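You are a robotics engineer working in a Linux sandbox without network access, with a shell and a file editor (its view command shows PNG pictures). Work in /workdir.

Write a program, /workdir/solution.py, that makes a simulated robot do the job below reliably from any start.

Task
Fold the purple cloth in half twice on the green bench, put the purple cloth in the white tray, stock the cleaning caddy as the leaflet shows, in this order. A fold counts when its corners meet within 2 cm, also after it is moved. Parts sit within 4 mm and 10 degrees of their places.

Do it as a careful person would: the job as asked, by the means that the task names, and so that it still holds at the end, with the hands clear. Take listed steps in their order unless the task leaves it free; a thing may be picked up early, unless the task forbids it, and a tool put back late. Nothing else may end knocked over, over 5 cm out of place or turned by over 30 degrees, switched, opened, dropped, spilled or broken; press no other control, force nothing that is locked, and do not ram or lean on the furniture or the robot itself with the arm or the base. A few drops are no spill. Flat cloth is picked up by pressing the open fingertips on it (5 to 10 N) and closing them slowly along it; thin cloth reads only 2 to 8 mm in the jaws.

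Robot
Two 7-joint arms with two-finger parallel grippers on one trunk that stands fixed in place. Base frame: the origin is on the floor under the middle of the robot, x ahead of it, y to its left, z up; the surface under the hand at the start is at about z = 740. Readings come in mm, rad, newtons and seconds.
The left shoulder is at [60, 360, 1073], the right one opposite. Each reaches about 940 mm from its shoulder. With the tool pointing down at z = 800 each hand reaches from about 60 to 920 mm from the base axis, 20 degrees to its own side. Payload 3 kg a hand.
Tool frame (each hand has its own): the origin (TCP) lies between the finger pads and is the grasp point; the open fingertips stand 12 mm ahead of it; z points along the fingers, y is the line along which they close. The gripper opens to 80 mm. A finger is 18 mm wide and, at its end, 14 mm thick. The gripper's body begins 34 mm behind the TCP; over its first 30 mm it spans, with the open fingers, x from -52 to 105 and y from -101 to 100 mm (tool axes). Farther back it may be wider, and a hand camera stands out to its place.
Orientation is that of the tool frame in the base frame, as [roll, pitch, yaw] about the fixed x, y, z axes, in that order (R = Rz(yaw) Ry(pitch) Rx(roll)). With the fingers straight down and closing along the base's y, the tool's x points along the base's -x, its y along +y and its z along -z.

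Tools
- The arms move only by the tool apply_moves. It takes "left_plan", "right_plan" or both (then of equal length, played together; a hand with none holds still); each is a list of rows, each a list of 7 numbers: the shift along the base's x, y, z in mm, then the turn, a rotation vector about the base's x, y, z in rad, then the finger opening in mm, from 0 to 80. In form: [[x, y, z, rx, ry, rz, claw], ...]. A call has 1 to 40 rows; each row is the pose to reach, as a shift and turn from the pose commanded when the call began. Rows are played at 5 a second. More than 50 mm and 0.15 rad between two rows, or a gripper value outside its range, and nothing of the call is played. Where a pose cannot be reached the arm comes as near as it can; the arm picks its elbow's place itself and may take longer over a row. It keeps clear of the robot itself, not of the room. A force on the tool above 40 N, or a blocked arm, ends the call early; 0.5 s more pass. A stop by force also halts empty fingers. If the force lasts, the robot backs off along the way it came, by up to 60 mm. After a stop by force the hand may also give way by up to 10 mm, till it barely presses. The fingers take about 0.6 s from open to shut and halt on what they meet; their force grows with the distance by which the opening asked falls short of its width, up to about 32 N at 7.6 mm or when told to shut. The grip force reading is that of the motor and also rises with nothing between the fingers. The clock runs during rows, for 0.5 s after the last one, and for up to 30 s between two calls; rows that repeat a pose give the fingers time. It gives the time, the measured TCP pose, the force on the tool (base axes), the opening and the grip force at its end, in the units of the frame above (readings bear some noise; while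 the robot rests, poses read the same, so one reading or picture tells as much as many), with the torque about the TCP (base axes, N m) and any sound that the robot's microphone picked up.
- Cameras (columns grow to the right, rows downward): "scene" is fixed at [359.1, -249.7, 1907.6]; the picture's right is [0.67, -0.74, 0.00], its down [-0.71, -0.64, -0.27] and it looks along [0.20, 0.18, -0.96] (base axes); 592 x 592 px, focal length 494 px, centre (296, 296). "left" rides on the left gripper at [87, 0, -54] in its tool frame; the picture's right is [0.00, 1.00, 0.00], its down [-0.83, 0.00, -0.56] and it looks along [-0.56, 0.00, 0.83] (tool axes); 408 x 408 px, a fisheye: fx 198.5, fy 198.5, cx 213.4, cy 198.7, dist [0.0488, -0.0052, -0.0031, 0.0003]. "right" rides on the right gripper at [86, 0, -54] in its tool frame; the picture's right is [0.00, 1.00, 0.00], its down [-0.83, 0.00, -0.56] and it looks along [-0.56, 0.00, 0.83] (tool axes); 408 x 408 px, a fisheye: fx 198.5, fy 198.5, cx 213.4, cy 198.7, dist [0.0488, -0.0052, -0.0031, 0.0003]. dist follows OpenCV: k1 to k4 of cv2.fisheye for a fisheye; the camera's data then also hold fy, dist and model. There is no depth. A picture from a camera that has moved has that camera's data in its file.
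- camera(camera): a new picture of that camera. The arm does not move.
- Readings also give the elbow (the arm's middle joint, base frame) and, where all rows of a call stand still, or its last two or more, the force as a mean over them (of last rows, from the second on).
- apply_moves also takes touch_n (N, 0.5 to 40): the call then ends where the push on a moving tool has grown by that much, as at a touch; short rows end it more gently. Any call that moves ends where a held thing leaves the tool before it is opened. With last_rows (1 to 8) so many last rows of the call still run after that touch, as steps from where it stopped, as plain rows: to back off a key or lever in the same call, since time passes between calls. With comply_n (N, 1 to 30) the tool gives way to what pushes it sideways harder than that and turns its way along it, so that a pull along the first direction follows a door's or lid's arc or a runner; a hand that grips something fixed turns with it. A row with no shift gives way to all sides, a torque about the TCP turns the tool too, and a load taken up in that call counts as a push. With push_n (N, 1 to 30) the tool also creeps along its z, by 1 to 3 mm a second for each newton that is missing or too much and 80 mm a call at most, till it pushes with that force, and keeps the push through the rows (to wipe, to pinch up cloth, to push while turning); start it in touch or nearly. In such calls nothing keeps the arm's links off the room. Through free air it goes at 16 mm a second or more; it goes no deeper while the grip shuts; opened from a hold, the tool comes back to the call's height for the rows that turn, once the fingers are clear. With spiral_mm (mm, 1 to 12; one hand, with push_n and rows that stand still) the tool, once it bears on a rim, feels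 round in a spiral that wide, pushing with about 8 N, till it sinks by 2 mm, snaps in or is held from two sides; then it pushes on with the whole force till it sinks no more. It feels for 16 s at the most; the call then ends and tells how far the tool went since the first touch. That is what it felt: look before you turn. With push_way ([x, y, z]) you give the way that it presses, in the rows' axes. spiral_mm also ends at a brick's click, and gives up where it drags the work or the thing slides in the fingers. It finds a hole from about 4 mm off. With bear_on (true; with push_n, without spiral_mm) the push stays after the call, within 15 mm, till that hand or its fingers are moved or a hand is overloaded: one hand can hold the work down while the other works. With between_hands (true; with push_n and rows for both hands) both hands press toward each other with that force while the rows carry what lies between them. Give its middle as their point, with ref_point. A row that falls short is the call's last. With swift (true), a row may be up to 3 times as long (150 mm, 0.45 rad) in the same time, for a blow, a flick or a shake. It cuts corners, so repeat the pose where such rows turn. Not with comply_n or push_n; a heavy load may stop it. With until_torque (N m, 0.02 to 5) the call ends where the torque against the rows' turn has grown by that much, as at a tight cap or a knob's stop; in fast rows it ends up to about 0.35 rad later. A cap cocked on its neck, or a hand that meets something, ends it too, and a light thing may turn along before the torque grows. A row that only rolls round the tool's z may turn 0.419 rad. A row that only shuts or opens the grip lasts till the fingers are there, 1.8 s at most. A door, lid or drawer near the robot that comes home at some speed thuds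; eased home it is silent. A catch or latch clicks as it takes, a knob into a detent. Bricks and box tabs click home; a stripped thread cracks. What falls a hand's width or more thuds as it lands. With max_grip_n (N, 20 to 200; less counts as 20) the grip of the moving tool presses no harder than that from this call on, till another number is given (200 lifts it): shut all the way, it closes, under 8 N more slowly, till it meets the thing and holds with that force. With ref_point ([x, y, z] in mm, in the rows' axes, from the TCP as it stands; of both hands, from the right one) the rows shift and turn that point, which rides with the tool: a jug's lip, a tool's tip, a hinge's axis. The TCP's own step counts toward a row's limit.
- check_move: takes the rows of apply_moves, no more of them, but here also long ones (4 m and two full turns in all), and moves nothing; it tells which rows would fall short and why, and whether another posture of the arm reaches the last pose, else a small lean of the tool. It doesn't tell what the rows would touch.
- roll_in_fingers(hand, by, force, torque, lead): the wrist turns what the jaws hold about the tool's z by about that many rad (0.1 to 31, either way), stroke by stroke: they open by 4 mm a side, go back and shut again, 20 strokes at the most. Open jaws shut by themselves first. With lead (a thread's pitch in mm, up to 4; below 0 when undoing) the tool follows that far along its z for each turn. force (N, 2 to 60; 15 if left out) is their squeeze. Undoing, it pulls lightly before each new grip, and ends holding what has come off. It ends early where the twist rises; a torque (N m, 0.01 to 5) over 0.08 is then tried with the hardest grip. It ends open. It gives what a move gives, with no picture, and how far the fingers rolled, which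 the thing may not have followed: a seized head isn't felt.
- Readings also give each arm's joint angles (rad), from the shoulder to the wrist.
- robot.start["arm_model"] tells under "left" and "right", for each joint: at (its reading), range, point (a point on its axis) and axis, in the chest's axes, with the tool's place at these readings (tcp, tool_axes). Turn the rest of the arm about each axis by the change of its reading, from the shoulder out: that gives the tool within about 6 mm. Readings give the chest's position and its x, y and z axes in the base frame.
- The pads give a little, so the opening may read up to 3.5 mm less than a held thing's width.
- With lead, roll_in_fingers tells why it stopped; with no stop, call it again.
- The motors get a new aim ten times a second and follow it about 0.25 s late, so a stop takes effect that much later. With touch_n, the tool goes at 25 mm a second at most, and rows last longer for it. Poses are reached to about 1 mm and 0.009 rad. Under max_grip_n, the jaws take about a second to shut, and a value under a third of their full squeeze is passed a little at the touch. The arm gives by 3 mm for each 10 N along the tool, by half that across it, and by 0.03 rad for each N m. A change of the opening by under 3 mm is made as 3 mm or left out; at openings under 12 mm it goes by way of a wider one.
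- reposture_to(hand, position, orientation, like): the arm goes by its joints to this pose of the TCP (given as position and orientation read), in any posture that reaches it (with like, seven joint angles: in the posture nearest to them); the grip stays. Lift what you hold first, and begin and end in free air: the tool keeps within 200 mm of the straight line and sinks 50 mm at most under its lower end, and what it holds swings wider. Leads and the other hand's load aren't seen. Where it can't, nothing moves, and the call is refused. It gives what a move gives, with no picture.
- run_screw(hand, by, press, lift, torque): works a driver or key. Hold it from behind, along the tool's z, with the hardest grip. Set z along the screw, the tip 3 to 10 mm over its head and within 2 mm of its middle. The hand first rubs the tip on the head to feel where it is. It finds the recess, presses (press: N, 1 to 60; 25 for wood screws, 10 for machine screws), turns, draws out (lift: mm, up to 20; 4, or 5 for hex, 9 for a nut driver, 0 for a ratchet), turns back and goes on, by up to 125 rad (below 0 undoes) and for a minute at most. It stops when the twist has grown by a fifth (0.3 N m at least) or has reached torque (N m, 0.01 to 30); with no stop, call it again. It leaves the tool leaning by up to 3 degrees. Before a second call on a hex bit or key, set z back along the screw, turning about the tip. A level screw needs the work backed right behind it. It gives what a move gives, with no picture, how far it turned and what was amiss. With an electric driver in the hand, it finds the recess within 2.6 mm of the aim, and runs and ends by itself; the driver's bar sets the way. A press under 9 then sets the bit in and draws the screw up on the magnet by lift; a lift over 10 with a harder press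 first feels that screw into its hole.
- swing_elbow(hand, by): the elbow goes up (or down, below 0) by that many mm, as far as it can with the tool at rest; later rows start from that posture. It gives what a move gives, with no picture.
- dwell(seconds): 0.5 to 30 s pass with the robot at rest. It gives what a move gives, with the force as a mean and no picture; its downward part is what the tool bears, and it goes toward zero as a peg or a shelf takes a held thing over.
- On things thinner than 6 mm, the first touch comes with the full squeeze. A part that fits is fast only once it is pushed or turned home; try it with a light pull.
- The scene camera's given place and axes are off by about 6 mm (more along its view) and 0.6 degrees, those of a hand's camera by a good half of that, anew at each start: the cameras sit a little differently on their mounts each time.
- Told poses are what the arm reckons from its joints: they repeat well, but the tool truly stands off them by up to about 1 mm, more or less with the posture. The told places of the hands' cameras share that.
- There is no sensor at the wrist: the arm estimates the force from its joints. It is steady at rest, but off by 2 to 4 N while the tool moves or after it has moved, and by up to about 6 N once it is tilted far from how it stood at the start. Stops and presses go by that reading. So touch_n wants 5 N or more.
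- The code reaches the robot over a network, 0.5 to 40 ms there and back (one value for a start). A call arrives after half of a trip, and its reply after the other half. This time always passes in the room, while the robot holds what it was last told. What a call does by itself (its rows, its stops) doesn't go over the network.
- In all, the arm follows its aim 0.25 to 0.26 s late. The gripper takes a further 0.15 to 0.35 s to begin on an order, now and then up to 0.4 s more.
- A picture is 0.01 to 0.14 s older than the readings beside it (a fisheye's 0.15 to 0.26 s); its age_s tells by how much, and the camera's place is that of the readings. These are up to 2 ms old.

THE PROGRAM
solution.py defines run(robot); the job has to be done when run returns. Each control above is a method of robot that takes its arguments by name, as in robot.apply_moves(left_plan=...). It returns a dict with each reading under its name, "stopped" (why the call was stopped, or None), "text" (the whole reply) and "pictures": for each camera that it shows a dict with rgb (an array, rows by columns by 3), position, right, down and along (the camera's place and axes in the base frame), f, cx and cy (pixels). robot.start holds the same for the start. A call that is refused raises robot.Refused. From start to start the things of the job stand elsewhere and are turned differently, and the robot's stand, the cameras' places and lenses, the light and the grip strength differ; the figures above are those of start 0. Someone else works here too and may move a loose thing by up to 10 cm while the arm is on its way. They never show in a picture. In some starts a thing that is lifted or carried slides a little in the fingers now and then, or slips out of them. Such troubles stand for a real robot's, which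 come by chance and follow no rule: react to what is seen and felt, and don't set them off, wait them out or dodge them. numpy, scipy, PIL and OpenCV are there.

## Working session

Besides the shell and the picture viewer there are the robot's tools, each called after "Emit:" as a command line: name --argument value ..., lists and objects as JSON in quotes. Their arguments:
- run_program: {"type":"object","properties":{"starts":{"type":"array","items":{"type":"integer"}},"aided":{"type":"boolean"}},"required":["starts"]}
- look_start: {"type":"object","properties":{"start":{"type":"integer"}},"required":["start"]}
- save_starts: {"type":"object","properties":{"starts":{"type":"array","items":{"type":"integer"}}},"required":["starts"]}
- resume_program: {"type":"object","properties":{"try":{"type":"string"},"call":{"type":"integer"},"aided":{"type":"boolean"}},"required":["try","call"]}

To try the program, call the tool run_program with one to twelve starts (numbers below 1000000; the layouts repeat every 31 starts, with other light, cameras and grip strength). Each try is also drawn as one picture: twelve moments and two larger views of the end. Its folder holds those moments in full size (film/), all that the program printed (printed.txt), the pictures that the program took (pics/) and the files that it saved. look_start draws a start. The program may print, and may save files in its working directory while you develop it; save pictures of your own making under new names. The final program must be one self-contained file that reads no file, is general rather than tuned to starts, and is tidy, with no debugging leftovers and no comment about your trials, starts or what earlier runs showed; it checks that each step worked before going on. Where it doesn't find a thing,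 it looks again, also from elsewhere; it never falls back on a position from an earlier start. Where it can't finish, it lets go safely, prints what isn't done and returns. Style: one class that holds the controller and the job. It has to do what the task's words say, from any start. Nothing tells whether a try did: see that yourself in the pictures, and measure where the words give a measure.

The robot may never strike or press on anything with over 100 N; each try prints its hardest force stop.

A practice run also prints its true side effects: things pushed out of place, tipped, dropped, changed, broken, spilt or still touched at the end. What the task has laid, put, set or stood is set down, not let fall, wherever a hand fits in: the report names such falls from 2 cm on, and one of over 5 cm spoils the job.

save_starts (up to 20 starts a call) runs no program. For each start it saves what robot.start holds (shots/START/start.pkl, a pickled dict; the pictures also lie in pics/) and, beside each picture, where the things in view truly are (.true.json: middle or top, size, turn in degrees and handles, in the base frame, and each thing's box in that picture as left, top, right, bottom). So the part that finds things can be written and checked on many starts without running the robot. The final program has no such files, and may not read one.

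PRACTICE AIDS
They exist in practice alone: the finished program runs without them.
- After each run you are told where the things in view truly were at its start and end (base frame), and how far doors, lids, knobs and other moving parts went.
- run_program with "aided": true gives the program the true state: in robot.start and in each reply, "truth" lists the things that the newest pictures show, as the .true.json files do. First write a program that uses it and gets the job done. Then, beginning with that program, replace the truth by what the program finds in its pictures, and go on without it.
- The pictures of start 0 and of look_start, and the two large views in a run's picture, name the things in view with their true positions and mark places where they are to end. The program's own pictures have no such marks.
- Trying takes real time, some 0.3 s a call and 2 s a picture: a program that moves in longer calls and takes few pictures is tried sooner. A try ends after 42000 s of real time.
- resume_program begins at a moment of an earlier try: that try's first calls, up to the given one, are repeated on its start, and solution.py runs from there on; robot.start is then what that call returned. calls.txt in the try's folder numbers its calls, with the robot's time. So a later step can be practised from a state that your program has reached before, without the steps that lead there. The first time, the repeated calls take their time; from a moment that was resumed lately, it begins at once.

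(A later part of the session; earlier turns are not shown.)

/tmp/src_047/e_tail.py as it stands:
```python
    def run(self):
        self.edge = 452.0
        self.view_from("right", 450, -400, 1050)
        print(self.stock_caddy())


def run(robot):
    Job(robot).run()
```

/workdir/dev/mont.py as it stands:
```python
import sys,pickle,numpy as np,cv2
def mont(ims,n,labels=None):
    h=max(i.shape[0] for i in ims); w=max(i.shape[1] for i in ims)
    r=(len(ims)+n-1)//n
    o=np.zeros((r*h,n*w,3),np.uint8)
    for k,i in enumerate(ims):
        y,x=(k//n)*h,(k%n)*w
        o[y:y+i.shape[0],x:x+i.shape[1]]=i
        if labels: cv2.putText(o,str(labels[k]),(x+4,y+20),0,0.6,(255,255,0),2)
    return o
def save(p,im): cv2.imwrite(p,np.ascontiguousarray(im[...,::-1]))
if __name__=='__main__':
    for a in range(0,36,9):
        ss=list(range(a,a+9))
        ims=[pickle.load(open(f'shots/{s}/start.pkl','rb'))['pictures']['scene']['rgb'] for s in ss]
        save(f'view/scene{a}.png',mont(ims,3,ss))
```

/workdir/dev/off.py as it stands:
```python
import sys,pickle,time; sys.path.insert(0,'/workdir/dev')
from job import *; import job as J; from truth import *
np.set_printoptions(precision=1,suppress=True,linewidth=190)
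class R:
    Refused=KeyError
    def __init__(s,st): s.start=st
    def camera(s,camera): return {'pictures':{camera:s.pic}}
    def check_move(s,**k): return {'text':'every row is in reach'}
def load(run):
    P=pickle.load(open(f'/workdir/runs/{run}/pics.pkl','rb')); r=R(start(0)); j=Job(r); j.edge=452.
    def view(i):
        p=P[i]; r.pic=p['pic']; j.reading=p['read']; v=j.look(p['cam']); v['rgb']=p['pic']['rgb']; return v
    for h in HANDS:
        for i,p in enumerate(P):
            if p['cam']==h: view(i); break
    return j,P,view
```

```bash
cd /workdir && cat src/d_caddy.py
```

```text
    # Finding the caddy and its parts

    def find_caddy(self, views):
        poses = [(x, y, BENCH, heading, 0, 0) for x in np.arange(self.edge + 35, self.edge + 230, 8)
                 for y in range(-50, 750, 8) for heading in range(-36, 37, 6)]
        rough = poses[np.argmax(colour_fit(views, CADDY, poses))]
        pose, fit = search(lambda trials: colour_fit(views, CADDY, trials), rough, (8, 8, 0, 5, 0, 0))
        for span in (8, 2):
            pose = edge_fit(views, CADDY, pose, (span, span, 0, span / 2, 0, 0))[0]
        return pose if fit > 0.25 else None

    def see_caddy(self):
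        """Find the caddy, and return two views of its side in which its parts don't hide each other."""
        x, y = (self.edge + 100, 300) if self.caddy is None else self.caddy[:2]
        for shift in (60, 140, -300, 100):
            views = [self.view_from("left", x + 15, y + side, BENCH + 175) for side in (-55, 55)]
            caddy = self.find_caddy(views)
            if caddy is not None and np.hypot(*caddy[:2] - (x, y)) < 30:
                self.caddy = caddy
                return views
            x, y = (x, y + shift) if caddy is None else caddy[:2]
        raise RuntimeError("the caddy can't be found")

    def true_aim(self):
        """Turn the left camera's told axes about the TCP till it sees the caddy at one place from both sides."""
        self.see_caddy()
        places = []
        for heading in (-90, 90):
            self.move({"left": [(*self.caddy[:2], BENCH + 175, heading, 0, 0)]}, turn=8, hold=1)
            places.append(edge_fit([self.look("left")], CADDY, self.caddy, (9, 9, 0, 2, 0, 0))[0][:3])
        tcp, frame = self.measured("left")
        ray = places[1] - tcp
        self.aim["left"] = Rotation.from_rotvec(np.cross(ray, places[0] - places[1]) @ frame / (2 * ray @ ray)).as_matrix()

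    def find_leaflet(self, views):
        """The line of the leaflet's lower edge, as slope and offset of x over y."""
        ys, margins = np.arange(-170, 80, 6), np.array([2, 5, 12, 25])[:, None, None]

        def score(lines):
            sides = [np.stack(np.broadcast_arrays(lines[:, :1] * ys + lines[:, 1:] + sign * margins,
                                                  ys + self.caddy[1], BENCH), -1) for sign in (-1, 1)]
            near, far = [np.max([sample(view["green"], project(view, side)) for view in views], 0) for side in sides]
            return (near - far).mean((0, 2))

        slope, x = search(score, (0, self.edge + 460), (0.15, 130))[0]
        return slope, x - slope * self.caddy[1]

    def back(self, y):
        """The x up to which the bench is free in front of the leaflet."""
        return np.polyval(self.leaflet, y)

    def socket(self, name):
        """The pose that a part has in the caddy."""
        along, foot = PARTS[name]["socket"]
        origin = placed(np.array([[0, along, foot + PARTS[name]["grip"]]]), self.caddy)[0]
        return np.array([*origin, self.caddy[3] + 90, 0, 0])

    def is_stocked(self, name, views):
        """Whether a part shows above its socket."""
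        crown = dict(PARTS[name], spots=[PARTS[name]["crown"]])
        return search(lambda poses: colour_fit(views, crown, poses), self.socket(name), (2, 2, 0, 0, 0, 0))[1] > 0.8

    def refine(self, name, views, pose):
        """A part's pose near a guess, and how well its colours and outline fit there."""
        thing = PARTS[name]
        turn = 0 if thing["turned"] and pose[4] % 180 == 0 else 1
        pose, _ = search(lambda poses: colour_fit(views, thing, poses), pose, (6, 6, 0, 12 * turn, 0, 0), rounds=4)
        for span in (5, 1.5):
            pose, outline = edge_fit(views, thing, pose, (span, span, 0, 2 * span * turn, 0, 0))
        return pose, colour_fit(views, thing, pose)[0] * outline

    def find_part(self, name, views, rests):
        """The pose in which a part stands or lies on the bench, or None."""
        thing = PARTS[name]
        colour, spots = thing["spots"][0]
        xs, ys = np.arange(self.edge, self.back(self.caddy[1]) + 20, 5), self.caddy[1] + np.arange(-520, 420, 5)
        found = []
        for tilt, spin in rests:
            headings = [0] if thing["turned"] and tilt % 180 == 0 else range(0, 360, 15)
            poses = np.array([resting(thing, 0, 0, heading, tilt, spin) for heading in headings])
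            anchors = placed(np.median(spots[:, 2]) * UP[None], poses)[:, 0]
            shares = plan_view(views, colour, xs, ys, anchors[0, 2]).mean(0)
            poses[:, :2] -= anchors[:, :2]
            poses = [pose + [xs[i], ys[j], 0, 0, 0, 0] for i, j in np.argwhere(shares > 0.45 * shares.max())
                     for pose in poses]
            if poses:
                found.append(self.refine(name, views, poses[np.argmax(colour_fit(views, thing, poses))]))
        pose, fit = max(found, key=lambda candidate: candidate[1], default=(None, 0))
        return pose if fit > 0.1 else None

    def masked(self, views):
        """The views without the white of the parts found so far, which could pass for the cap."""
        views = [dict(view, white=view["white"].copy()) for view in views]
        for view, (name, pose) in product(views, self.parts.items()):
            points = placed(PARTS[name]["points"], pose)
            outline = project(view, points[outline_of(view, points)]).round().astype(np.int32)
            if name != "cap":
                cv2.fillConvexPoly(view["white"], outline, 0)
        return [dict(view, coloured=1 - view["white"]) for view in views]

    def find_parts(self, views):
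        self.parts = {name: self.socket(name) for name in self.stocked}
        for name in sorted(PARTS.keys() - self.stocked, key=lambda name: name == "cap"):
            if name == "cap":
                pose = self.find_part(name, self.masked(views), [(0, 0)])
            else:
                pose = self.find_part(name, views, PARTS[name]["rests"])
            if pose is not None:
                self.parts[name] = pose

    @staticmethod
    def find_cap_pose(views, near):
        """Whether the cap stands or lies, by its outline, and which end is its mouth, which shows dark."""
        cap = PARTS["cap"]
        middle = UP * (13 - cap["grip"])

        def about(centre, heading, tilt):
            pose = np.array([*centre, heading, tilt, 0], float)
            return np.append(2 * pose[:3] - placed(middle[None], pose)[0], pose[3:])

        fits = []
        for heading, tilt in [(0, 0)] + [(heading, 90) for heading in range(0, 180, 20)]:
            pose = about((*placed(middle[None], near)[0, :2], BENCH + 13), heading, tilt)
            for span in (7, 2):
                pose, fit = edge_fit(views, cap, pose, (span, span, 0, span * tilt / 90, 0, 0))
            fits.append((fit, pose))
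        pose, bright = max(fits, key=lambda candidate: candidate[0])[1], 0
        centre, axis = placed(middle[None], pose)[0], frames(pose)[:, 2]
        for view in views:
            facing = axis @ (view["position"] - centre) / np.linalg.norm(view["position"] - centre)
            end, *body = sample(view["image"], project(view, [centre + 13 * np.sign(facing) * axis,
                                                              *placed(cap["points"], pose)])).mean(1)
            bright += facing * abs(facing) * (end / np.percentile(body, 90) - 0.7)
        return pose if bright > 0 else about(centre, pose[3] + 180, 180 - pose[4])

    def inspect(self, name):
        """Take a closer look at how a part lies."""
        pose = self.parts[name]
        views = [self.view_from("left", min(pose[0] + ahead, self.back(pose[1]) - 80), pose[1] + side, BENCH + 150)
                 for ahead, side in ((70, -110), (-30, 0), (70, 110))]
        self.parts[name] = self.find_cap_pose(views, pose) if name == "cap" else self.refine(name, views, pose)[0]

    def find_clutter(self, views):
        """Points over whatever else covers the bench, as the tray and other people's things."""
        xs, ys = np.arange(self.edge + 12, self.back(self.caddy[1]) - 40, 8), self.caddy[1] + np.arange(-480, 400, 8)
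        covered = (plan_view(views, "green", xs, ys).max(0) < 0.3).astype(np.uint8)
        rows, columns = np.nonzero(cv2.morphologyEx(covered, cv2.MORPH_OPEN, np.ones((3, 3))))
        cells = np.column_stack([xs[rows], ys[columns]])
        known = np.vstack([placed(CADDY["points"], self.caddy), self.solids()])
        cells = cells[cKDTree(known[:, :2]).query(cells)[0] > 35]
        return np.array([(x, y, BENCH + z) for x, y in cells for z in (10, 25, 40)]).reshape(-1, 3)

    def survey(self):
        """Find the caddy and its parts, from more places as long as one of them is missing."""
        self.set_jaws(["left"], 80)
        views = self.see_caddy()
        self.stocked = {name for name in PARTS if self.is_stocked(name, views)}
        for spots in (((680, 140), (770, 0), (680, -140)), ((760, -260), (600, -360)), ((760, 240), (600, 280))):
            views += [self.view_from("left", x, self.caddy[1] + side, BENCH + 235) for x, side in spots]
            self.leaflet = self.leaflet or self.find_leaflet(views)
            self.find_parts(views)
            if len(self.parts) == len(PARTS):
                break
        self.clutter = self.find_clutter(views)

    # Planning the left hand's grips

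    def solids(self, but=None):
        return np.vstack([placed(PARTS[name]["points"], pose) for name, pose in self.parts.items() if name != but]
                         + [np.empty((0, 3))])

    def gauge(self, but, gap):
        """A function that tells the room which the left hand and its load have at a key."""
        things = cKDTree(np.vstack([self.solids(but), placed(CADDY["points"], self.caddy), self.clutter]))
        finger = FINGER + [0, gap / 2, 0]
        hand = np.vstack([GRIPPER, finger, finger * [1, -1, 1]])

        def room(key, load=None):
            position, frame = tool_pose("left", key)
            points = position + (hand if load is None else np.vstack([hand, load])) @ frame.T
            x, y, z = points.T
            over_bench = np.hypot(np.maximum(self.edge - x, 0), np.maximum(z - BENCH, 0))
            over_bench[len(GRIPPER):len(hand)] = 99
            return min(over_bench.min(), (self.back(y) + 0.35 * (z - BENCH) - x).min() + 2,
                       things.query(points[z < BENCH + 150], distance_upper_bound=20)[0].min(initial=20))

        return room

    @staticmethod
    def grip_key(pose, lean):
        """The left hand's key with its pads on the origin of a part, or as near as the bench allows."""
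        key = np.array([0, 0, 0, (pose[3] + 230) % 360 - 140, 0, lean], float)
        key[:3] = pose[:3] + FINGERTIP * tool_pose("left", key)[1][:, 2]
        key[2] = max(key[2], BENCH + 2 + 9 * abs(np.sin(np.radians(lean))))
        return key

    @staticmethod
    def spellings(name, pose):
        """The poses that place a part alike; the fingers can close across the heading of each."""
        if PARTS[name]["turned"] and pose[4] % 180 == 0:
            return [np.array([*pose[:3], heading, *pose[4:]]) for heading in np.arange(0, 360, 7.5)]
        return [pose, pose * [1, 1, 1, 1, -1, 1] + [0, 0, 0, 180, 0, 0]]

    def merit(self, room, key):
        """How good a key is for its room and for the arm's stretch; very low where it can't be used."""
        position, frame = tool_pose("left", key)
        stretch = np.linalg.norm(position - 210 * frame[:, 2] - SHOULDER["left"])
        space = room(key) if stretch < 803 else 0
        strain = max(0, stretch - 770) / 5 + max(0, abs(key[3] - 45) - 125) / 5 + abs(key[5]) / 7
        return min(space, 14) - strain if space > 6 else -np.inf

    def sight(self, name, key):
        """How far other parts stand from the left camera's line of sight to a part."""
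        position, frame = tool_pose("left", key)
        line = np.linspace(position + 87 * frame[:, 0], position, 12)[:, :2]
        return min([np.linalg.norm(line - pose[:2], axis=1).min()
                    for other, pose in self.parts.items() if other != name] + [60])

    def route(self, start, goal, room, load=None):
        """The lowest way from one key over to another with room all along, or None."""
        across = np.append(axes(heading_of(goal - start))[1], [0, 0, 0])
        for height, bend in product(range(20, 241, 20), (0, 60, -60)):
            path = np.array([start, start, (start + goal) / 2 + bend * across, goal, goal])
            path[1:4, 0] = np.clip(path[1:4, 0], min(start[0], goal[0]), self.back(start[1]) - 110)
            path[:, 2] = np.maximum(path[:, 2], BENCH + height)
            if all(room(key, load) > 13 for key in [path[0], *self.steps([path], 15, 10)[::-1, 0]]):
                return list(path)
        return None

    def plan_transfer(self, name, start, goals):
        """How to bring a part to one of some poses: its pose as gripped, the two keys and the routes."""
        width = 12 if start[5] == 90 else PARTS[name]["width"]
        room = self.gauge(name, width + 20)
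        plans, put_merits = [], {}
        goals = [spelling for goal in goals for spelling in self.spellings(name, goal)]
        for pose, lean in product(self.spellings(name, start), (0, -12, 12, -22, 22, -35, 35, 47)):
            take = self.grip_key(pose, lean)
            ends = [(i, lean + goal[4] - pose[4]) for i, goal in enumerate(goals) if abs(lean + goal[4] - pose[4]) < 50]
            merit = self.merit(room, take) + self.sight(name, take) / 10 if ends else -np.inf
            for i, end in ends if np.isfinite(merit) else []:
                if (i, end) not in put_merits:
                    put_merits[i, end] = self.merit(room, self.grip_key(goals[i], end))
                turn = abs((goals[i][3] + 230) % 360 - 140 - take[3])
                plans.append((merit + put_merits[i, end] - turn / 60, pose, take, goals[i], end))
        plans = sorted((plan for plan in plans if np.isfinite(plan[0])), key=lambda plan: -plan[0])
        tried = []
        for _, pose, take, goal, end in plans:
            put = self.grip_key(goal, end)
            if len(tried) == 25 or any(np.abs(np.append(take, put) - keys).max() < 10 for keys in tried):
                continue
            tried.append(np.append(take, put))
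            position, frame = tool_pose("left", take)
            points = placed(PARTS[name]["points"], pose)
            hover = take + RISE * max(points[:, 2].max() + 18 - take[2], 50)
            approach = self.route(self.key["left"], hover, self.gauge(None, self.gap["left"]))
            carry = self.route(take + RISE * 25, put + RISE * 40, room, (points[::3] - position) @ frame)
            if approach and carry and self.in_reach("left", [*approach, take, *carry, put]):
                return name, width, pose, take, goal, put, [*approach, hover], carry
        return None

    def clear_places(self, name, pose):
        """Sets of poses in the clear to bring a part to, the most useful first: standing, then easy to set up."""
        thing, (tilt, spin) = PARTS[name], pose[4:]
        things = cKDTree(np.vstack([self.solids(name), placed(CADDY["points"], self.caddy), self.clutter])[:, :2])

        def clear_spot(x):
            spots = [(self.edge + x, self.caddy[1] - side) for side in range(230, 420, 20)]
            return spots[np.argmax(np.minimum(things.query(spots)[0], 110))]

        if name == "cap" and tilt:  # So near the bench the hand can't turn by 90; let go early, the cap tips on.
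            yield [resting(thing, *clear_spot(x), heading, tilt - 67) for x in (90, 170) for heading in range(0, 360, 30)]
        else:
            spots = [clear_spot(x) for x in ((70, 140) if tilt else (140, 220, 300))]
            yield [resting(thing, *spot, heading, 0, spin) for spot in spots if things.query(spot)[0] > 50
                   for heading in ((0,) if thing["turned"] else (0, 45, 90, 135))]
        if tilt:
            yield [resting(thing, *clear_spot(170), heading, tilt if tilt == 180 else thing["rests"][1][0], spin)
                   for heading in (180, 210, 240)]

    def next_moves(self, name):
        """Moves that help to stock a part, the most useful first, down to taking its neighbours away."""
        pose = self.parts[name]
        if pose[4] == 0:
            yield name, pose, [self.socket(name)]
        distances = {other: np.linalg.norm(self.parts[other][:2] - pose[:2]) for other in self.parts.keys() - self.stocked}
        for other in sorted(distances, key=distances.get):
            starts = [self.parts[other]] if distances[other] < 170 else []
            if starts and not PARTS[other]["turned"] and starts[0][4] == 0:
                starts.append(starts[0] + [0, 0, 0, -90, 0, 90])
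            yield from ((other, start, goals) for start in starts for goals in self.clear_places(other, start))

    # Stocking the caddy

    def take(self, name, pose, take, approach, width):
        """Look at a part from close by, then grip it. Returns where its origin is in the tool frame."""
        self.move({"left": approach[:-1]}, stride=40, turn=8)
        self.set_jaws(["left"], width + 20)
        self.move({"left": approach[-1:]}, stride=20, hold=1)
        seen, fit = self.refine(name, [self.look("left")], pose)
        if fit < 0.12 or np.linalg.norm(seen[:2] - pose[:2]) > 11:
            raise RuntimeError(f"the {name} isn't where it was")
        take = take + (seen - pose) * [1, 1, 1, 1, 0, 0]
        self.settle("left", take + RISE * (self.key["left"][2] - take[2] - 8))
        self.move({"left": [take]}, stride=10, touch_n=7)
        self.settle("left", take)
        self.set_jaws(["left"], 0)
        if not width - 5 < self.jaws("left") < width + 3:
            raise RuntimeError(f"the fingers missed the {name}")
        position, frame = self.measured("left")
        return take, (seen[:3] - position) @ frame * [1, 0, 1]

    def held_foot(self, name, goal, origin):
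        """How far the held part's foot is off the line down to its goal, as the hand's camera sees it."""
        position, frame = self.measured("left")
        pose = np.array([*(position + frame @ origin), *goal[3:]])
        piece = PARTS[name]["shape"][0]
        view = self.look("left")
        points, normals = silhouette(view, [piece], pose)
        low = points[:, 2] < piece[:, 2].min() + 14
        points, normals = placed(points[low], pose), normals[low]
        colour = view[PARTS[name]["spots"][0][0]]
        directions = np.array(axes(goal[3]))

        def score(shifts):
            pixels = project(view, points + (shifts @ directions)[:, None])
            step = sample(view["image"], pixels + normals) - sample(view["image"], pixels - normals)
            contrast = np.linalg.norm(step, axis=-1)
            inside = sample(colour, pixels - 2 * normals)
            return (contrast / (contrast + 30) * (0.3 + inside)).mean(1) - np.abs(shifts).sum(1) / 100

        return pose[:3] + search(score, (0, 0), (10, 2))[0] @ directions - goal[:3]

    def press(self, force, **options):
        """Push down with a force, then take back what the arm gave, so that it won't spring on once it lets go."""
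        self.move({"left": [self.key["left"]]}, hold=6, push_n=force, push_way=[0, 0, -1], may_stop=True, **options)
        self.shift(["left"], UP * ARM_GIVE * np.clip(self.reading["left_force"][2], 0, force), may_stop=True)

    def insert(self, name, goal, put, origin):
        """Lower the held part into its socket, feeling round if it lands on the rim, and push it home."""
        slack = 5 if name == "cap" else 16
        self.settle("left", put + RISE * 40)
        put = put - [*self.held_foot(name, goal, origin)[:2], 0, 0, 0, 0]
        self.settle("left", put + RISE * 40)
        self.move({"left": [put - RISE * 2]}, stride=2.5, touch_n=6, may_stop=True)
        for options in ({}, {"spiral_mm": 8}):
            if self.jaws("left") > 2:
                self.press(8, **options)
            if self.key["left"][2] < put[2] + slack:
                break
        else:
            raise RuntimeError(f"the {name} doesn't go in")

    def set_down(self, key):
        self.move({"left": [key + RISE * 14]}, stride=12, touch_n=6, may_stop=True)
        self.move({"left": [key - RISE * 6]}, stride=2, touch_n=6, may_stop=True)

    def release(self, width):
        """Open the jaws and lift them off. What clings to a pad is set back, and levered off by a push."""
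        key = self.key["left"]
        for attempt in range(6):
            self.set_jaws(["left"], width + 16)
            if attempt:
                self.press(29)
            self.rise(["left"], 150, may_stop=True)
            self.set_jaws(["left"], 0)
            if self.jaws("left") < 2:
                return
            self.set_down(key)
        self.set_jaws(["left"], width + 16)

    def transfer(self, name, width, pose, take, goal, put, approach, carry):
        """Take a part and put it at its goal, or back where it was if that fails."""
        take, origin = self.take(name, pose, take, approach, width)
        try:
            self.move({"left": [take + RISE * (carry[0][2] - take[2])]}, stride=20)
            self.move({"left": carry[1:]}, stride=25)
            if np.allclose(goal[:3], self.socket(name)[:3]):
                self.insert(name, goal, put, origin)
            else:
                self.set_down(put)
        except RuntimeError:
            self.set_jaws(["left"], 0)
            if self.jaws("left") > 2:
                reached = np.argmin(np.linalg.norm(np.subtract(carry, self.key["left"])[:, :2], axis=1))
                self.move({"left": carry[reached::-1]}, stride=25)
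                self.set_down(take)
            raise
        finally:
            self.set_jaws(["left"], width + 16)

    def advance(self, name):
        """Bring a part to its socket or, if it has fallen over or is hemmed in, one step nearer to that."""
        if name in self.stocked:
            return self.tap_cap()
        if name == "cap" or self.parts[name][4]:
            self.inspect(name)
        plan = next(filter(None, (self.plan_transfer(*move) for move in self.next_moves(name))), None)
        if plan is None:
            raise RuntimeError(f"there is no way to grip the {name}")
        self.transfer(*plan)

    def tap_cap(self):
        """Click home a cap that sits loose on the mister, with the shut fingertips."""
        top = np.array([*self.socket("cap")[:2], BENCH + CADDY_FLOOR + 114, 90, 0, 0])
        self.move({"left": [top + RISE * 40]})
        self.set_jaws(["left"], 0)
        self.move({"left": [top - RISE * 3]}, stride=4, touch_n=6, may_stop=True)
        self.press(29)
        self.clicked |= abs(self.key["left"][2] - top[2]) < 1.2

    def stock_caddy(self):
        """Stock the parts in the leaflet's order, each step by how the parts are seen to lie."""
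        self.reposture("right", (560, self.tray[1] + 60, BENCH + 380, -90, 0, 0), UPRIGHT["right"])
        self.reposture("left", (500, 300, BENCH + 270, 90, 0, 0), UPRIGHT["left"])
        self.true_aim()
        tries = dict.fromkeys(PARTS, 0)
        while True:
            self.survey()
            self.clicked &= "cap" in self.stocked
            name = next((name for name in PARTS if name not in self.stocked or name == "cap" and not self.clicked), None)
            if name is None:
                return
            tries[name] += 1 if name in self.parts else 7
            if tries[name] > 14:
                raise RuntimeError(f"the {name} can't be {'put in its place' if name in self.parts else 'found'}")
            try:
                if name in self.parts:
                    self.advance(name)
            except RuntimeError as trouble:
                print(f"Looking again, as {trouble}.")
            self.rise(["left"], 150, may_stop=True)
```

```bash
cd /workdir && cat src/c_cloth.py src/e_tail.py; cat dev/build.sh; cat dev/ca.sh dev/cl.sh dev/lg.sh; ls dev; ls runs | tail -30
```

```text
    # Finding the cloth and the tray

    def find_edge(self, view):
        """The x of the bench's front edge, where its green begins."""
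        xs, ys = np.arange(300, 600, 0.5), view["position"][1] + np.arange(-350, 350, 5)
        green = plan_view([view], "green", xs, ys)[0]
        return xs[np.argmax((green[8:] - green[:-8]).sum(1)) + 4]

    def find_tray(self, views):
        poses = [(x, y, BENCH, heading, 0, 0) for x in np.arange(self.edge + 110, self.edge + 480, 12)
                 for y in range(-700, 100, 12) for heading in range(-45, 45, 9)]
        rough = poses[np.argmax(colour_fit(views, TRAY, poses))]
        pose, fit = search(lambda trials: colour_fit(views, TRAY, trials), rough, (12, 12, 0, 8, 0, 0))
        for span in (10, 3):
            pose = edge_fit(views, TRAY, pose, (span, span, 0, span / 2, 0, 0))[0]
        return pose if fit > 0.35 else None

    def find_cloth(self, view):
        """The cloth's near hem and its length from there, or None if it doesn't lie as a rectangle."""
        xs, ys = np.arange(self.edge - 60, self.edge + 600, 2), np.arange(-750, 450, 2)
        purple = cv2.morphologyEx((plan_view([view], "purple", xs, ys)[0] > 0.5).astype(np.uint8),
                                  cv2.MORPH_OPEN, np.ones((9, 9)))
        patch = max(cv2.findContours(purple, cv2.RETR_EXTERNAL, cv2.CHAIN_APPROX_SIMPLE)[0],
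                    key=cv2.contourArea, default=None)
        if patch is None or cv2.contourArea(patch) < 0.85 * np.prod(cv2.minAreaRect(patch)[1]):
            return None
        corners = cv2.boxPoints(cv2.minAreaRect(patch))[:, ::-1] * 2 + [xs[0], ys[0]]
        middles = (corners + np.roll(corners, 1, 0)) / 2
        near = int(np.argmin(middles[:, 0]))
        heading, width = heading_of(middles[near - 2] - middles[near]), np.linalg.norm(corners[near] - corners[near - 1])
        hem = hem_fit([view], (*middles[near], heading, width))[0]
        far = hem_fit([view], (*middles[near - 2], heading + 180, width))[0]
        return hem, np.linalg.norm(far[:2] - hem[:2])

    def see_cloth(self, y):
        """Find the bench's edge, the tray and the cloth, from more places as long as one is missing."""
        self.set_jaws(HANDS, 80)
        self.rise(HANDS, 150)
        self.move({"left": [(480, 330, 1000, 90, 0, 0)]}, stride=45, turn=8)
        for x, side, z in ((600, 0, 1040), (700, -120, 1080), (560, 120, 1080)):
            view = self.view_from("right", x, max(y + side, -330), z)
            self.edge = self.edge or self.find_edge(view)
            self.tray, cloth = self.find_tray([view]), self.find_cloth(view)
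            if self.tray is not None and cloth:
                return cloth
        raise RuntimeError("the tray can't be found" if cloth else "the cloth doesn't lie flat")

    # Folding the cloth

    def slide(self, hem, goal, height=8):
        """Press the right fingertips on the cloth and bring its hem to a place and heading."""
        start, end = [np.array([*(np.append(place[:2], BENCH + height) + 60 * axes(place[2])[0]), place[2] - 90, 0, 0])
                      for place in (hem, goal)]
        self.move({"right": [start + RISE * 40]})
        self.move({"right": [start]}, stride=16)
        self.move({"right": [start]}, hold=9, push_n=6)
        end[2] = self.key["right"][2]
        self.move({"right": [end]}, stride=7, turn=1.5, hold=1, push_n=6)
        self.shift(["right"], UP * 30, stride=10)

    def bring_to_edge(self, hem):
        """Slide the cloth till its hem juts over the bench's edge. As it droops there, it is squared up before."""
        y = hem[1] + (hem[3] / 2 * axes(hem[2])[0])[1]
        for _ in range(5):
            view = self.view_from("right", hem[0] + 90, hem[1], BENCH + 70 + hem[3] / 4, rise=0)
            hem, fit = hem_fit([view], hem)
            if fit < 0.4:
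                raise RuntimeError("the cloth isn't where it was")
            self.edge = self.find_edge(view)
            ready = abs(hem[2]) < 3 and 3 + abs(np.radians(hem[2])) * hem[3] / 2 < hem[0] - self.edge < 60
            goal = np.array([self.edge + (-OVERHANG if ready else 18), y, 0, hem[3]])
            self.slide(hem, goal)
            if ready:
                return goal
            hem = goal
        raise RuntimeError("the cloth doesn't slide to the bench's edge")

    def hem_path(self, y, leans):
        """Bars that bring the open fingers round the jutting hem, clear of the bench."""
        return [(self.edge + x, y, BENCH + z, 0, pitch, pitch, *np.multiply(leans, 1 + (pitch < 60) / 3))
                for x, z, pitch in ((20, 160, 0), (-9, 90, 30), (-21, 50, 60), (-21, 5, 60), (-4, 2, 60))]

    def grip_hem(self, hem, leans):
        """Take the jutting hem by its faces, near both corners, and lift the cloth till it hangs free."""
        span = hem[3] - 2 * INSET
        over = self.hem_path(hem[1], leans)[0]
        for (hand, key), lean in reversed(list(zip(self.ends(over, span).items(), leans))):
            self.reposture(hand, key, AT_HEM[hand] if lean else UPRIGHT[hand])
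        seen, fit = hem_fit([self.look(hand) for hand in HANDS], hem)
        if fit < 0.5 or np.abs(seen - hem)[:2].max() > 15:
            raise RuntimeError("the cloth isn't where it was")
        path = self.hem_path(seen[1], leans)
        self.gap = dict.fromkeys(HANDS, 58.0)
        self.sweep(path, span, hold=1)
        self.set_jaws(HANDS, 0)
        if min(map(self.jaws, HANDS)) < 0.8:
            self.set_jaws(HANDS, 58)
            self.sweep(path[::-1], span)
            raise RuntimeError("the fingers missed the cloth")
        depth = np.mean([self.key[hand][0] for hand in HANDS]) - hem[0]
        lift = [(self.edge + x, seen[1], BENCH + z, 0, pitch, pitch, *leans)
                for x, z, pitch in ((-4, 60, 52), (3, 170, 30), (33, 310, 5), (53, 366, 0))]
        self.sweep([path[-1], *lift], span)
        return np.array(lift[-1]), span, depth

    def find_tail(self, guess):
        """Where the end of the held cloth lies on the bench, and whether it lies flat there."""
        if min(map(self.jaws, HANDS)) < 0.8:
            raise RuntimeError("the cloth left the fingers")
        seen, fit = hem_fit([self.look(hand) for hand in HANDS], guess)
        return (seen if fit > 0.3 else guess), fit > 0.7 and abs(seen[3] - guess[3]) < 7

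    def fold(self, hem):
        """Lift the cloth by its hem, draw its other end out on the bench and bring the hem over onto that.

        The open cloth is turned in the air, so that an end of its folded strip will face the robot.
        That strip is too stiff to be lowered on its end, and is drawn up over the bench's edge.
        Steps are (distance from the tail, height, both pitches, both leans).
        """
        if hem[3] > 0.75 * CLOTH:
            clear = placed(TRAY["shape"][0], self.tray)[:, 1].max() + CLOTH / 2 + 15
            goal, turn, leans = np.array([self.edge + CLOTH / 2 - 9, max(clear, -30), -90, hem[3]]), 180, (0, 15)
            draw = [(along, z, pitch, 0, *leans) for along, z, pitch in
                    ((-20, 364, -30), (-20, 334, -30), (45, 314, -30), (110, 273, -33), (195, 205, -40),
                     (246, 170, -40), (185, 150, -40))]
            over, height = [(115, 105, -30, 0, *leans), (60, 52, -20, -5, *leans)], 10
        else:
            goal, turn, leans = np.array([self.edge + 18, hem[1], 0, hem[3]]), 0, (-18, 15)
            draw = [(along, z, 0, 0, *np.subtract(leans, spread)) for along, z, spread in
                    ((-72, 375, 0), (-72, 300, 0), (-7, 300, 0), (53, 270, 0), (133, 200, 3), (271, 140, 4),
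                     (170, 143, 2))]
            over, height = [(115, 105, 3, 3, *leans), (60, 52, 18, 18, *leans)], 14

        def bars(tail, steps):
            return [(*(np.append(tail[:2], BENCH + z) + along * axes(tail[2])[0]), tail[2] + turn, *angles)
                    for along, z, *angles in steps]

        last, span, depth = self.grip_hem(hem, leans)
        for tries_left in (2, 1, 0):
            self.sweep([last, *bars(goal, draw)], span, stride=15, hold=2)
            tail, _ = self.find_tail(goal)
            self.sweep(bars(goal, draw[-1:]) + bars(tail, over), span, stride=12, hold=1)
            last = bars(tail, over)[-1]
            tail, flat = self.find_tail([*tail[:3], hem[3]])
            if flat or not tries_left:
                break
            self.sweep([last, *bars(goal, [over[0], (90, 250, *draw[0][2:]), (30, 370, *draw[0][2:])])], span)
            last = bars(goal, [(30, 370, *draw[0][2:])])[0]
        down = [(depth + gap, height + gap, *over[-1][2:]) for gap in (6, 0)]
        self.sweep([last, *bars(tail, down)], span, stride=10)
        self.gap = dict.fromkeys(HANDS, 30.0)
        self.shift(HANDS, UP * 5, hold=3)
        self.shift(HANDS, UP * 70, stride=15)
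        return tail

    def carry(self, hem):
        """Take the folded cloth by its hem and draw it over the tray's floor till it lies there."""
        offset = hem[3] / 2 - 65
        path = [self.ends(bar, 0)["right"] for bar in self.hem_path(hem[1] + offset, (0, 15))]
        self.reposture("right", path[0], AT_HEM["right"])
        self.gap["right"] = 64
        self.move({"right": path}, stride=20, hold=1)
        self.set_jaws(["right"], 0)
        if self.jaws("right") < 3:
            self.set_jaws(["right"], 64)
            self.move({"right": path[::-1]}, stride=20)
            raise RuntimeError("the fingers missed the cloth")
        y = path[0][1]
        self.move({"right": [(self.edge + x, y, BENCH + z, 0, pitch, lean)
                             for x, z, pitch, lean in ((1, 60, 55, 15), (31, 160, 30, 20), (71, 250, 20, 15))]}, stride=15)
        along, across = axes(self.tray[3])
        path = [(*(self.tray[:3] + a * along + (offset - b) * across + z * UP), self.tray[3], 20, 15)
                for a, b, z in ((145, 40, 250), (145, 40, 182), (90, 32, 177), (20, 22, 120), (-40, 14, 60),
                                (-62, 9, 35), (-72, 8, 17))]
        self.move({"right": path[:2]}, stride=25)
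        self.move({"right": path[2:]}, stride=10)
        self.gap["right"] = 20
        self.shift(["right"], UP * 3, hold=3)
        self.shift(["right"], UP * 100, stride=15)

    def put_cloth_away(self):
        """Fold the cloth twice and lay it in the tray, each step by how the cloth is seen to lie."""
        y = -150
        for _ in range(7):
            hem, length = self.see_cloth(y)
            middle = np.append(hem[:2], BENCH) + length / 2 * axes(hem[2])[0]
            y, off_tray = middle[1], np.abs(np.dot(axes(self.tray[3]), self.tray[:3] - middle)).max()
            if off_tray < 35:
                return
            if off_tray > 125 and any(CLOTH / 2 + 12 < side < CLOTH - 25 for side in (hem[3], length)):
                raise RuntimeError("the cloth's corners don't meet")
            try:
                if off_tray < 125:
                    self.slide(hem, hem + [*(self.tray[:2] - middle[:2]), 0, 0], height=25)
                elif length > 0.75 * CLOTH:
                    self.fold(self.bring_to_edge(hem))
                else:
                    self.carry(self.bring_to_edge(hem))
            except RuntimeError as trouble:
                print(f"Looking again, as {trouble}.")
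                self.let_go()
        raise RuntimeError("the cloth doesn't come to lie in the tray")

    def run(self):
        steps = {"folding the cloth and putting it in the tray": self.put_cloth_away,
                 "stocking the caddy": self.stock_caddy}
        for number, step in enumerate(steps.values()):
            try:
                step()
            except (RuntimeError, self.robot.Refused) as trouble:
                self.let_go()
                print(f"Not done: {' and '.join(list(steps)[number:])}, as {trouble}.")
                return
        print("The folded cloth lies in the tray and the caddy is stocked.")


def run(robot):
    Job(robot).run()
#!/bin/bash
# build.sh [dev "main code" [extra.py]]
cd /workdir; cat src/[a-e]_*.py > dev/job.py
if [ "$1" = dev ]; then (cat dev/job.py; cat dev/hook.py; [ -n "$3" ] && cat $3; echo "def MAIN(job):"; echo "    ${2:-job.run()}") > solution.py; else cp dev/job.py solution.py; fi
python -c "import ast;ast.parse(open('solution.py').read())"
#!/bin/bash
# ca.sh N [extra regex] [width]: troubles in caddy logs
for d in /workdir/runs/$1_start*; do echo "== $(basename $d) $(grep -oE "GAP [0-9]+" $d/log.txt | tail -1) $(grep -E '^(Not done|The folded)' $d/log.txt | cut -c1-110 | sed 's/The folded.*/DONE/') $(grep -oE '^END t[0-9]+ real [0-9]+' $d/log.txt) surveys $(grep -c ' survey ' $d/log.txt)"; grep -E "Looking|Error|left the tool|WRONG|MISSING|MOVED|SLID|leant|40 N${2:+|$2}" $d/log.txt | grep -v "^Looking.*left the tool" | sed -E 's/caddy err [^|]*//; s/stopped in row [0-9]+ \(left hand\): //; s/ +/ /g' | cut -c1-${3:-190} | head -${4:-10}; done
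#!/bin/bash
# cl.sh N: cloth logs
for d in /workdir/runs/$1_start*; do echo "== $(basename $d)"; grep -E "^#.* (${2:-fold|carry}) |Looking|Error|#[0-9]+ t[0-9]+ \[|MOVED${3:+|$3}" $d/log.txt | sed "s/true ('//; s/jaws.*//" | cut -c1-200; done
#!/bin/bash
# lg.sh N pattern [width]: logs of run N
for d in /workdir/runs/$1_start*; do echo "== $(basename $d)"; grep -E "$2" $d/log.txt | sed 's/^\(END t[0-9]* real [0-9]*\).*/\1/' | cut -c1-${3:-260}; done
base0.py
build.sh
ca.sh
cam.py
cl.sh
e1.py
e10.py
e11.py
e12.py
e13.py
e14.py
e15.py
e16.py
e17.py
e18.py
e19.py
e2.py
e20.py
e21.py
e22.py
e23.py
e24.py
e25.py
e26.py
e27.py
e28.py
e3.py
e4.py
e5.py
e6.py
e7.py
e8.py
e9.py
hook.py
job.py
kin.py
lg.sh
mk.sh
mont.py
off.py
pp.py
show.py
t1.py
t10.py
t11.py
t12.py
t13.py
t14.py
t15.py
t16.py
t17.py
t18.py
t19.py
t2.py
t20.py
t21.py
t22.py
t23.py
t24.py
t3.py
t4.py
t5.py
t6.py
t7.py
t8.py
t9.py
tab.py
truth.py
vis.py
x1.py
x2.py
x3.py
x4.py
x5.py
x6.py
x7.py
055_start12
055_start2
055_start3
055_start4
055_start6
055_start8
055_start9
056_start13
056_start14
056_start15
056_start16
056_start17
056_start18
056_start19
056_start20
056_start21
056_start22
056_start23
056_start5
057_start14
058_start14
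059_start14
060_start14
061_start14
062_start14
063_start14
064_start14
065_start14
066_start14
067_start14
```

```bash
cd /workdir && cat dev/hook.py; cat dev/x7.py; cat dev/t24.py; cat dev/truth.py | head -60
```

```text
# ---- development only
import pickle, traceback, time, builtins, os
np.set_printoptions(precision=1,suppress=True,linewidth=250)
LOG=open('log.txt','w')
def print(*a,**k): builtins.print(*a,file=LOG,flush=True)
NAMES={'mister':'teal mister','cap':'white mister cap','blower':'red dust blower','brush':'yellow lens brush','swab tube':'blue swab tube','squeegee':'orange squeegee','caddy':'cleaning caddy','cloth':'purple cloth','tray':'tray'}
class Spy:
    def __init__(s,r): s.r=r; s.start=r.start; s.Refused=r.Refused; s.T={}; s.n=0; s.note(r.start); s.seen={}; s.pics=[]; s.where=''; s.last=r.start; s.inhand=None
    def note(s,st):
        t=st.get('truth') or []; t=t.get('things',[]) if isinstance(t,dict) else t
        s.fresh={x['name']:x for x in t}; s.T.update(s.fresh)
    def __getattr__(s,n):
        f=getattr(s.r,n)
        def g(**k):
            st=f(**k); s.n+=1
            if n=='check_move':
                if 'every row' not in st['text']: print('   check',st['text'][10:130].replace('\n',' '))
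                return st
            s.note(st)
            if n!='camera': s.last=st
            ex=[l for l in st['text'].split('\n') if not l.startswith(('left joints','left_','right_','time','chest','left joints','right joints','truth','stops so far'))]
            if n=='camera':
                c=k['camera']; s.pics.append(dict(call=s.n,cam=c,where=s.where,pic={a:b for a,b in st['pictures'][c].items()},read={a:b for a,b in s.last.items() if a not in('pictures','text','truth','arm_model')},truth=dict(s.T),fresh=list(s.fresh)))
            elif ex or st['stopped']:
                hs=[h for h in HANDS if h+'_plan' in k] or HANDS
                print('   #%d t%.0f'%(s.n,st['time']),[e.replace('the force on the tool changed by as much as was asked','TOUCH').split('; the commanded')[0][:130] for e in ex],*[(h[0],st[h+'_position'],st[h+'_force'],st[h+'_finger_gap']) for h in hs])
            for nm,x in s.fresh.items():
                if nm in NAMES.values() and ('centre' in x or 'top' in x):
                    c=np.array(x.get('centre',x.get('top'))); cloth=nm=='purple cloth'
                    if nm in s.seen and np.linalg.norm(c-s.seen[nm])>5 and (s.where.split(':')[-1] not in nm or not s.where) and (not cloth or min(s.last[h+'_position'][2] for h in HANDS)>850 and min(s.last[h+'_finger_gap'] for h in HANDS)>20): print('   MOVED #%d'%s.n,s.where,nm,s.seen[nm],'->',c,x.get('tilt'))
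                    s.seen[nm]=c
            part=s.where.split(':')[-1]
            if part in PARTS and NAMES[part] in s.fresh and n=='apply_moves' and k['left_plan'][-1][6]==0 and st['left_finger_gap']>3:
                R=Rotation.from_euler('xyz',st['left_orientation']).as_matrix(); v=(np.array(s.T[NAMES[part]]['centre'])-st['left_position'])@R
                if s.inhand is not None and np.linalg.norm(v-s.inhand)>2.2: print('   SLID #%d'%s.n,part,s.inhand,v,s.T[NAMES[part]]['tilt'])
                s.inhand=v
            elif n=='apply_moves': s.inhand=None
            return st
        return g
    def tr(s,name):
        x=s.T.get(NAMES[name])
        if not x: return None
        if name=='cloth':
            c=np.array(x['own_corners']); D=np.linalg.norm(c[:,None]-c,axis=2)
            return str(c.astype(int).tolist()).replace(', ',' '),x['top_z'],x['lies_open'],*(['GAP %.0f'%D.max()] if D.max()<100 else ['gap %.0f %.0f'%(D[0,3],D[1,2])] if D[0,3]<100 else [])
        if name=='tray': return x['top'],x['yaw']
        return [int(v) for v in x['centre']],x['yaw'],x['tilt']
def short(v):
    if isinstance(v,dict): return '{..}' if 'image' in v else {k:short(x) for k,x in v.items()}
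    if isinstance(v,(list,tuple)): return '['+' '.join(str(short(x)) for x in v)+']'
    if isinstance(v,(float,np.floating)): return round(float(v),2)
    return str(v) if isinstance(v,np.ndarray) else v
def middle(n,pose):
    z=PARTS[n]['points'][:,2]; return placed(np.array([[0,0,(z.min()+z.max())/2]]),pose)[0]
def brief(self,name,part,r):
    spy=self.robot
    if name=='survey':
        t=spy.T.get('cleaning caddy'); l=spy.T.get('leaflet')
        o='caddy err %s back %.0f/%s clutter %d stocked %d'%(t and self.caddy[[0,1,3]]-[*t['centre'][:2],t['yaw']+90],self.back(l['centre'][1] if l else 300),l and l['centre'][0]-96,len(self.clutter),len(self.stocked))
        for n in PARTS:
            t=spy.T.get(NAMES[n])
            if n not in self.parts: o+=' | MISSING %s %s'%(n,spy.tr(n))
            elif t:
                e=middle(n,self.parts[n])-t['centre']
                if np.linalg.norm(e)>4.5 or self.parts[n][4] or t['tilt']>5: o+=' | %s%s %s err %s true %s'%('WRONG ' if np.linalg.norm(e)>8 or abs(self.parts[n][4]-t['tilt'])>12 else '',n,self.parts[n][3:],e,spy.tr(n))
        return o
    if name=='plan_transfer': return r and 'take %s put %s carry z %s'%(r[3],r[5],[int(k[2]) for k in r[7]])
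    if name=='take': return short(r[1])
    if name=='true_aim': return np.degrees(Rotation.from_matrix(self.aim['left']).as_rotvec()).round(2).tolist()
    return short(r)
def trace(name):
    f=getattr(Job,name)
    def g(self,*a,**k):
        spy=self.robot; old=spy.where; part=a[0] if a and isinstance(a[0],str) and a[0] in NAMES else None
        spy.where=name+(':'+part if part else ':cap' if 'cap' in name else '') if not (old and name.startswith('find')) else old
        try: r=f(self,*a,**k)
        finally: spy.where=old
        who=part or ('tray' if name=='find_tray' else 'cloth' if name in CLOTHY else None)
        print('#%d t%.0f'%(spy.n,self.reading['time']),name,part or '',brief(self,name,part,r),*(['| true',spy.tr(who)] if who else []),*(['jaws',self.jaws('left'),self.jaws('right')] if name=='take' or name in CLOTHY else []))
        return r
    setattr(Job,name,g)
CLOTHY=['see_cloth','slide','bring_to_edge','grip_hem','fold','carry']
for n in ['survey','plan_transfer','take','held_foot','true_aim','insert','transfer','mount_error','find_tray','find_edge','tap_cap','inspect']+CLOTHY:
    if hasattr(Job,n): trace(n)
_hem_fit=hem_fit
def hem_fit(views,hem):
    r=_hem_fit(views,hem)
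    if len(views)>1: print('   tail',np.array(hem),'->',r[0],round(r[1],2))
    return r
_rep=Job.reposture
def rep(self,hand,key,like):
    _rep(self,hand,key,like); print('   repost',hand,np.array(key),[round(q,2) for q in self.reading[hand+'_joint angles']])
Job.reposture=rep
def run(robot):
    spy=Spy(robot); job=Job(spy); t0=time.time()
    try: MAIN(job)
    except Exception: print(traceback.format_exc())
    print('END t%.0f real %.0f'%(job.reading['time'],time.time()-t0),{n:spy.tr(n) for n in NAMES})
    pickle.dump(spy.pics,open('pics.pkl','wb'))
def cap(job): return np.array(job.robot.T['white mister cap']['centre'])
def rel(job):
    p,R=job.measured('left'); return (cap(job)-p)@R
def X(job,zs,n):
    job.robot.where='x:cap'; job.robot.camera(camera='left')
    job.key['left'][3]=127.5; job.gap['left']=46; rng=np.random.default_rng(3)
    for z in zs:
        stuck=0; xs=[]
        for k in range(n):
            c=cap(job); h=rng.uniform(60,120)
            if job.robot.T['white mister cap']['tilt']>30: print('fell'); return
            key=np.array([*c[:2],z,h,0,0]); R=tool_pose('left',key)[1]; key[:3]+=R[:,0]*(1.3+rng.uniform(-1.5,1.5))+R[:,1]*rng.uniform(-1,1)+[0,np.sign(181-c[1])*1.,0]
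            job.move({'left':[key]},hold=1,turn=8,may_stop=True)
            a=rel(job); job.set_jaws(['left'],0); b=rel(job); g=job.jaws('left'); xs.append([g,job.robot.T['white mister cap']['tilt']])
            job.set_jaws(['left'],46)
            if abs(rel(job)[1])>6:
                stuck+=1; print('stuck',z,k,a,b,xs[-1],(job.robot.T['white mister cap']['yaw']-h)%360)
                for t,(p,l) in enumerate(((0,35),(0,-35),(0,45),(0,-35),(0,45))):
                    k0=job.key['left'].copy(); job.move({'left':[k0+[0,0,0,0,p,l]]},turn=3,hold=2,push_n=20,push_way=[0,0,-1],may_stop=True)
                    job.shift(['left'],UP*30,may_stop=True); print('   after tilt',p,l,rel(job),job.robot.T['white mister cap']['tilt'],cap(job))
                    job.move({'left':[key+RISE*30]})
                    if cap(job)[2]<765: break
                    job.set_down(key)
                else: return
                job.move({'left':[np.array([*cap(job)[:2],780,h,0,0])]}); job.move({'left':[np.array([*cap(job)[:2],z,h,0,0])]},stride=8)
                if stuck==3: break
        print(z,'stuck',stuck,'of',k+1,'gap, tilt',np.percentile(xs,[0,10,50,90,100],axis=0).T.round(1).tolist())
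from off import *
from mont import *
run=sys.argv[1]; P=pickle.load(open(f'/workdir/runs/{run}/pics.pkl','rb')); ims=[];names=[]
for c in map(int,sys.argv[2:]):
    p=min(P,key=lambda p:abs(p['call']-c)); ims.append(np.clip(p['pic']['rgb'][::-1,::-1]*1.3,0,255).astype(np.uint8).copy()); names.append(str(p['call']))
save('/workdir/view/a.png',mont(ims,3,names))
import json,pickle,numpy as np
def truth(s):
    T={}
    for c in ['scene','left','right']:
        for t in json.load(open(f'/workdir/shots/{s}/pics/000_{c}.true.json'))['things']:
            T[t['name']]=t
    return T
def start(s): return pickle.load(open(f'/workdir/shots/{s}/start.pkl','rb'))
```

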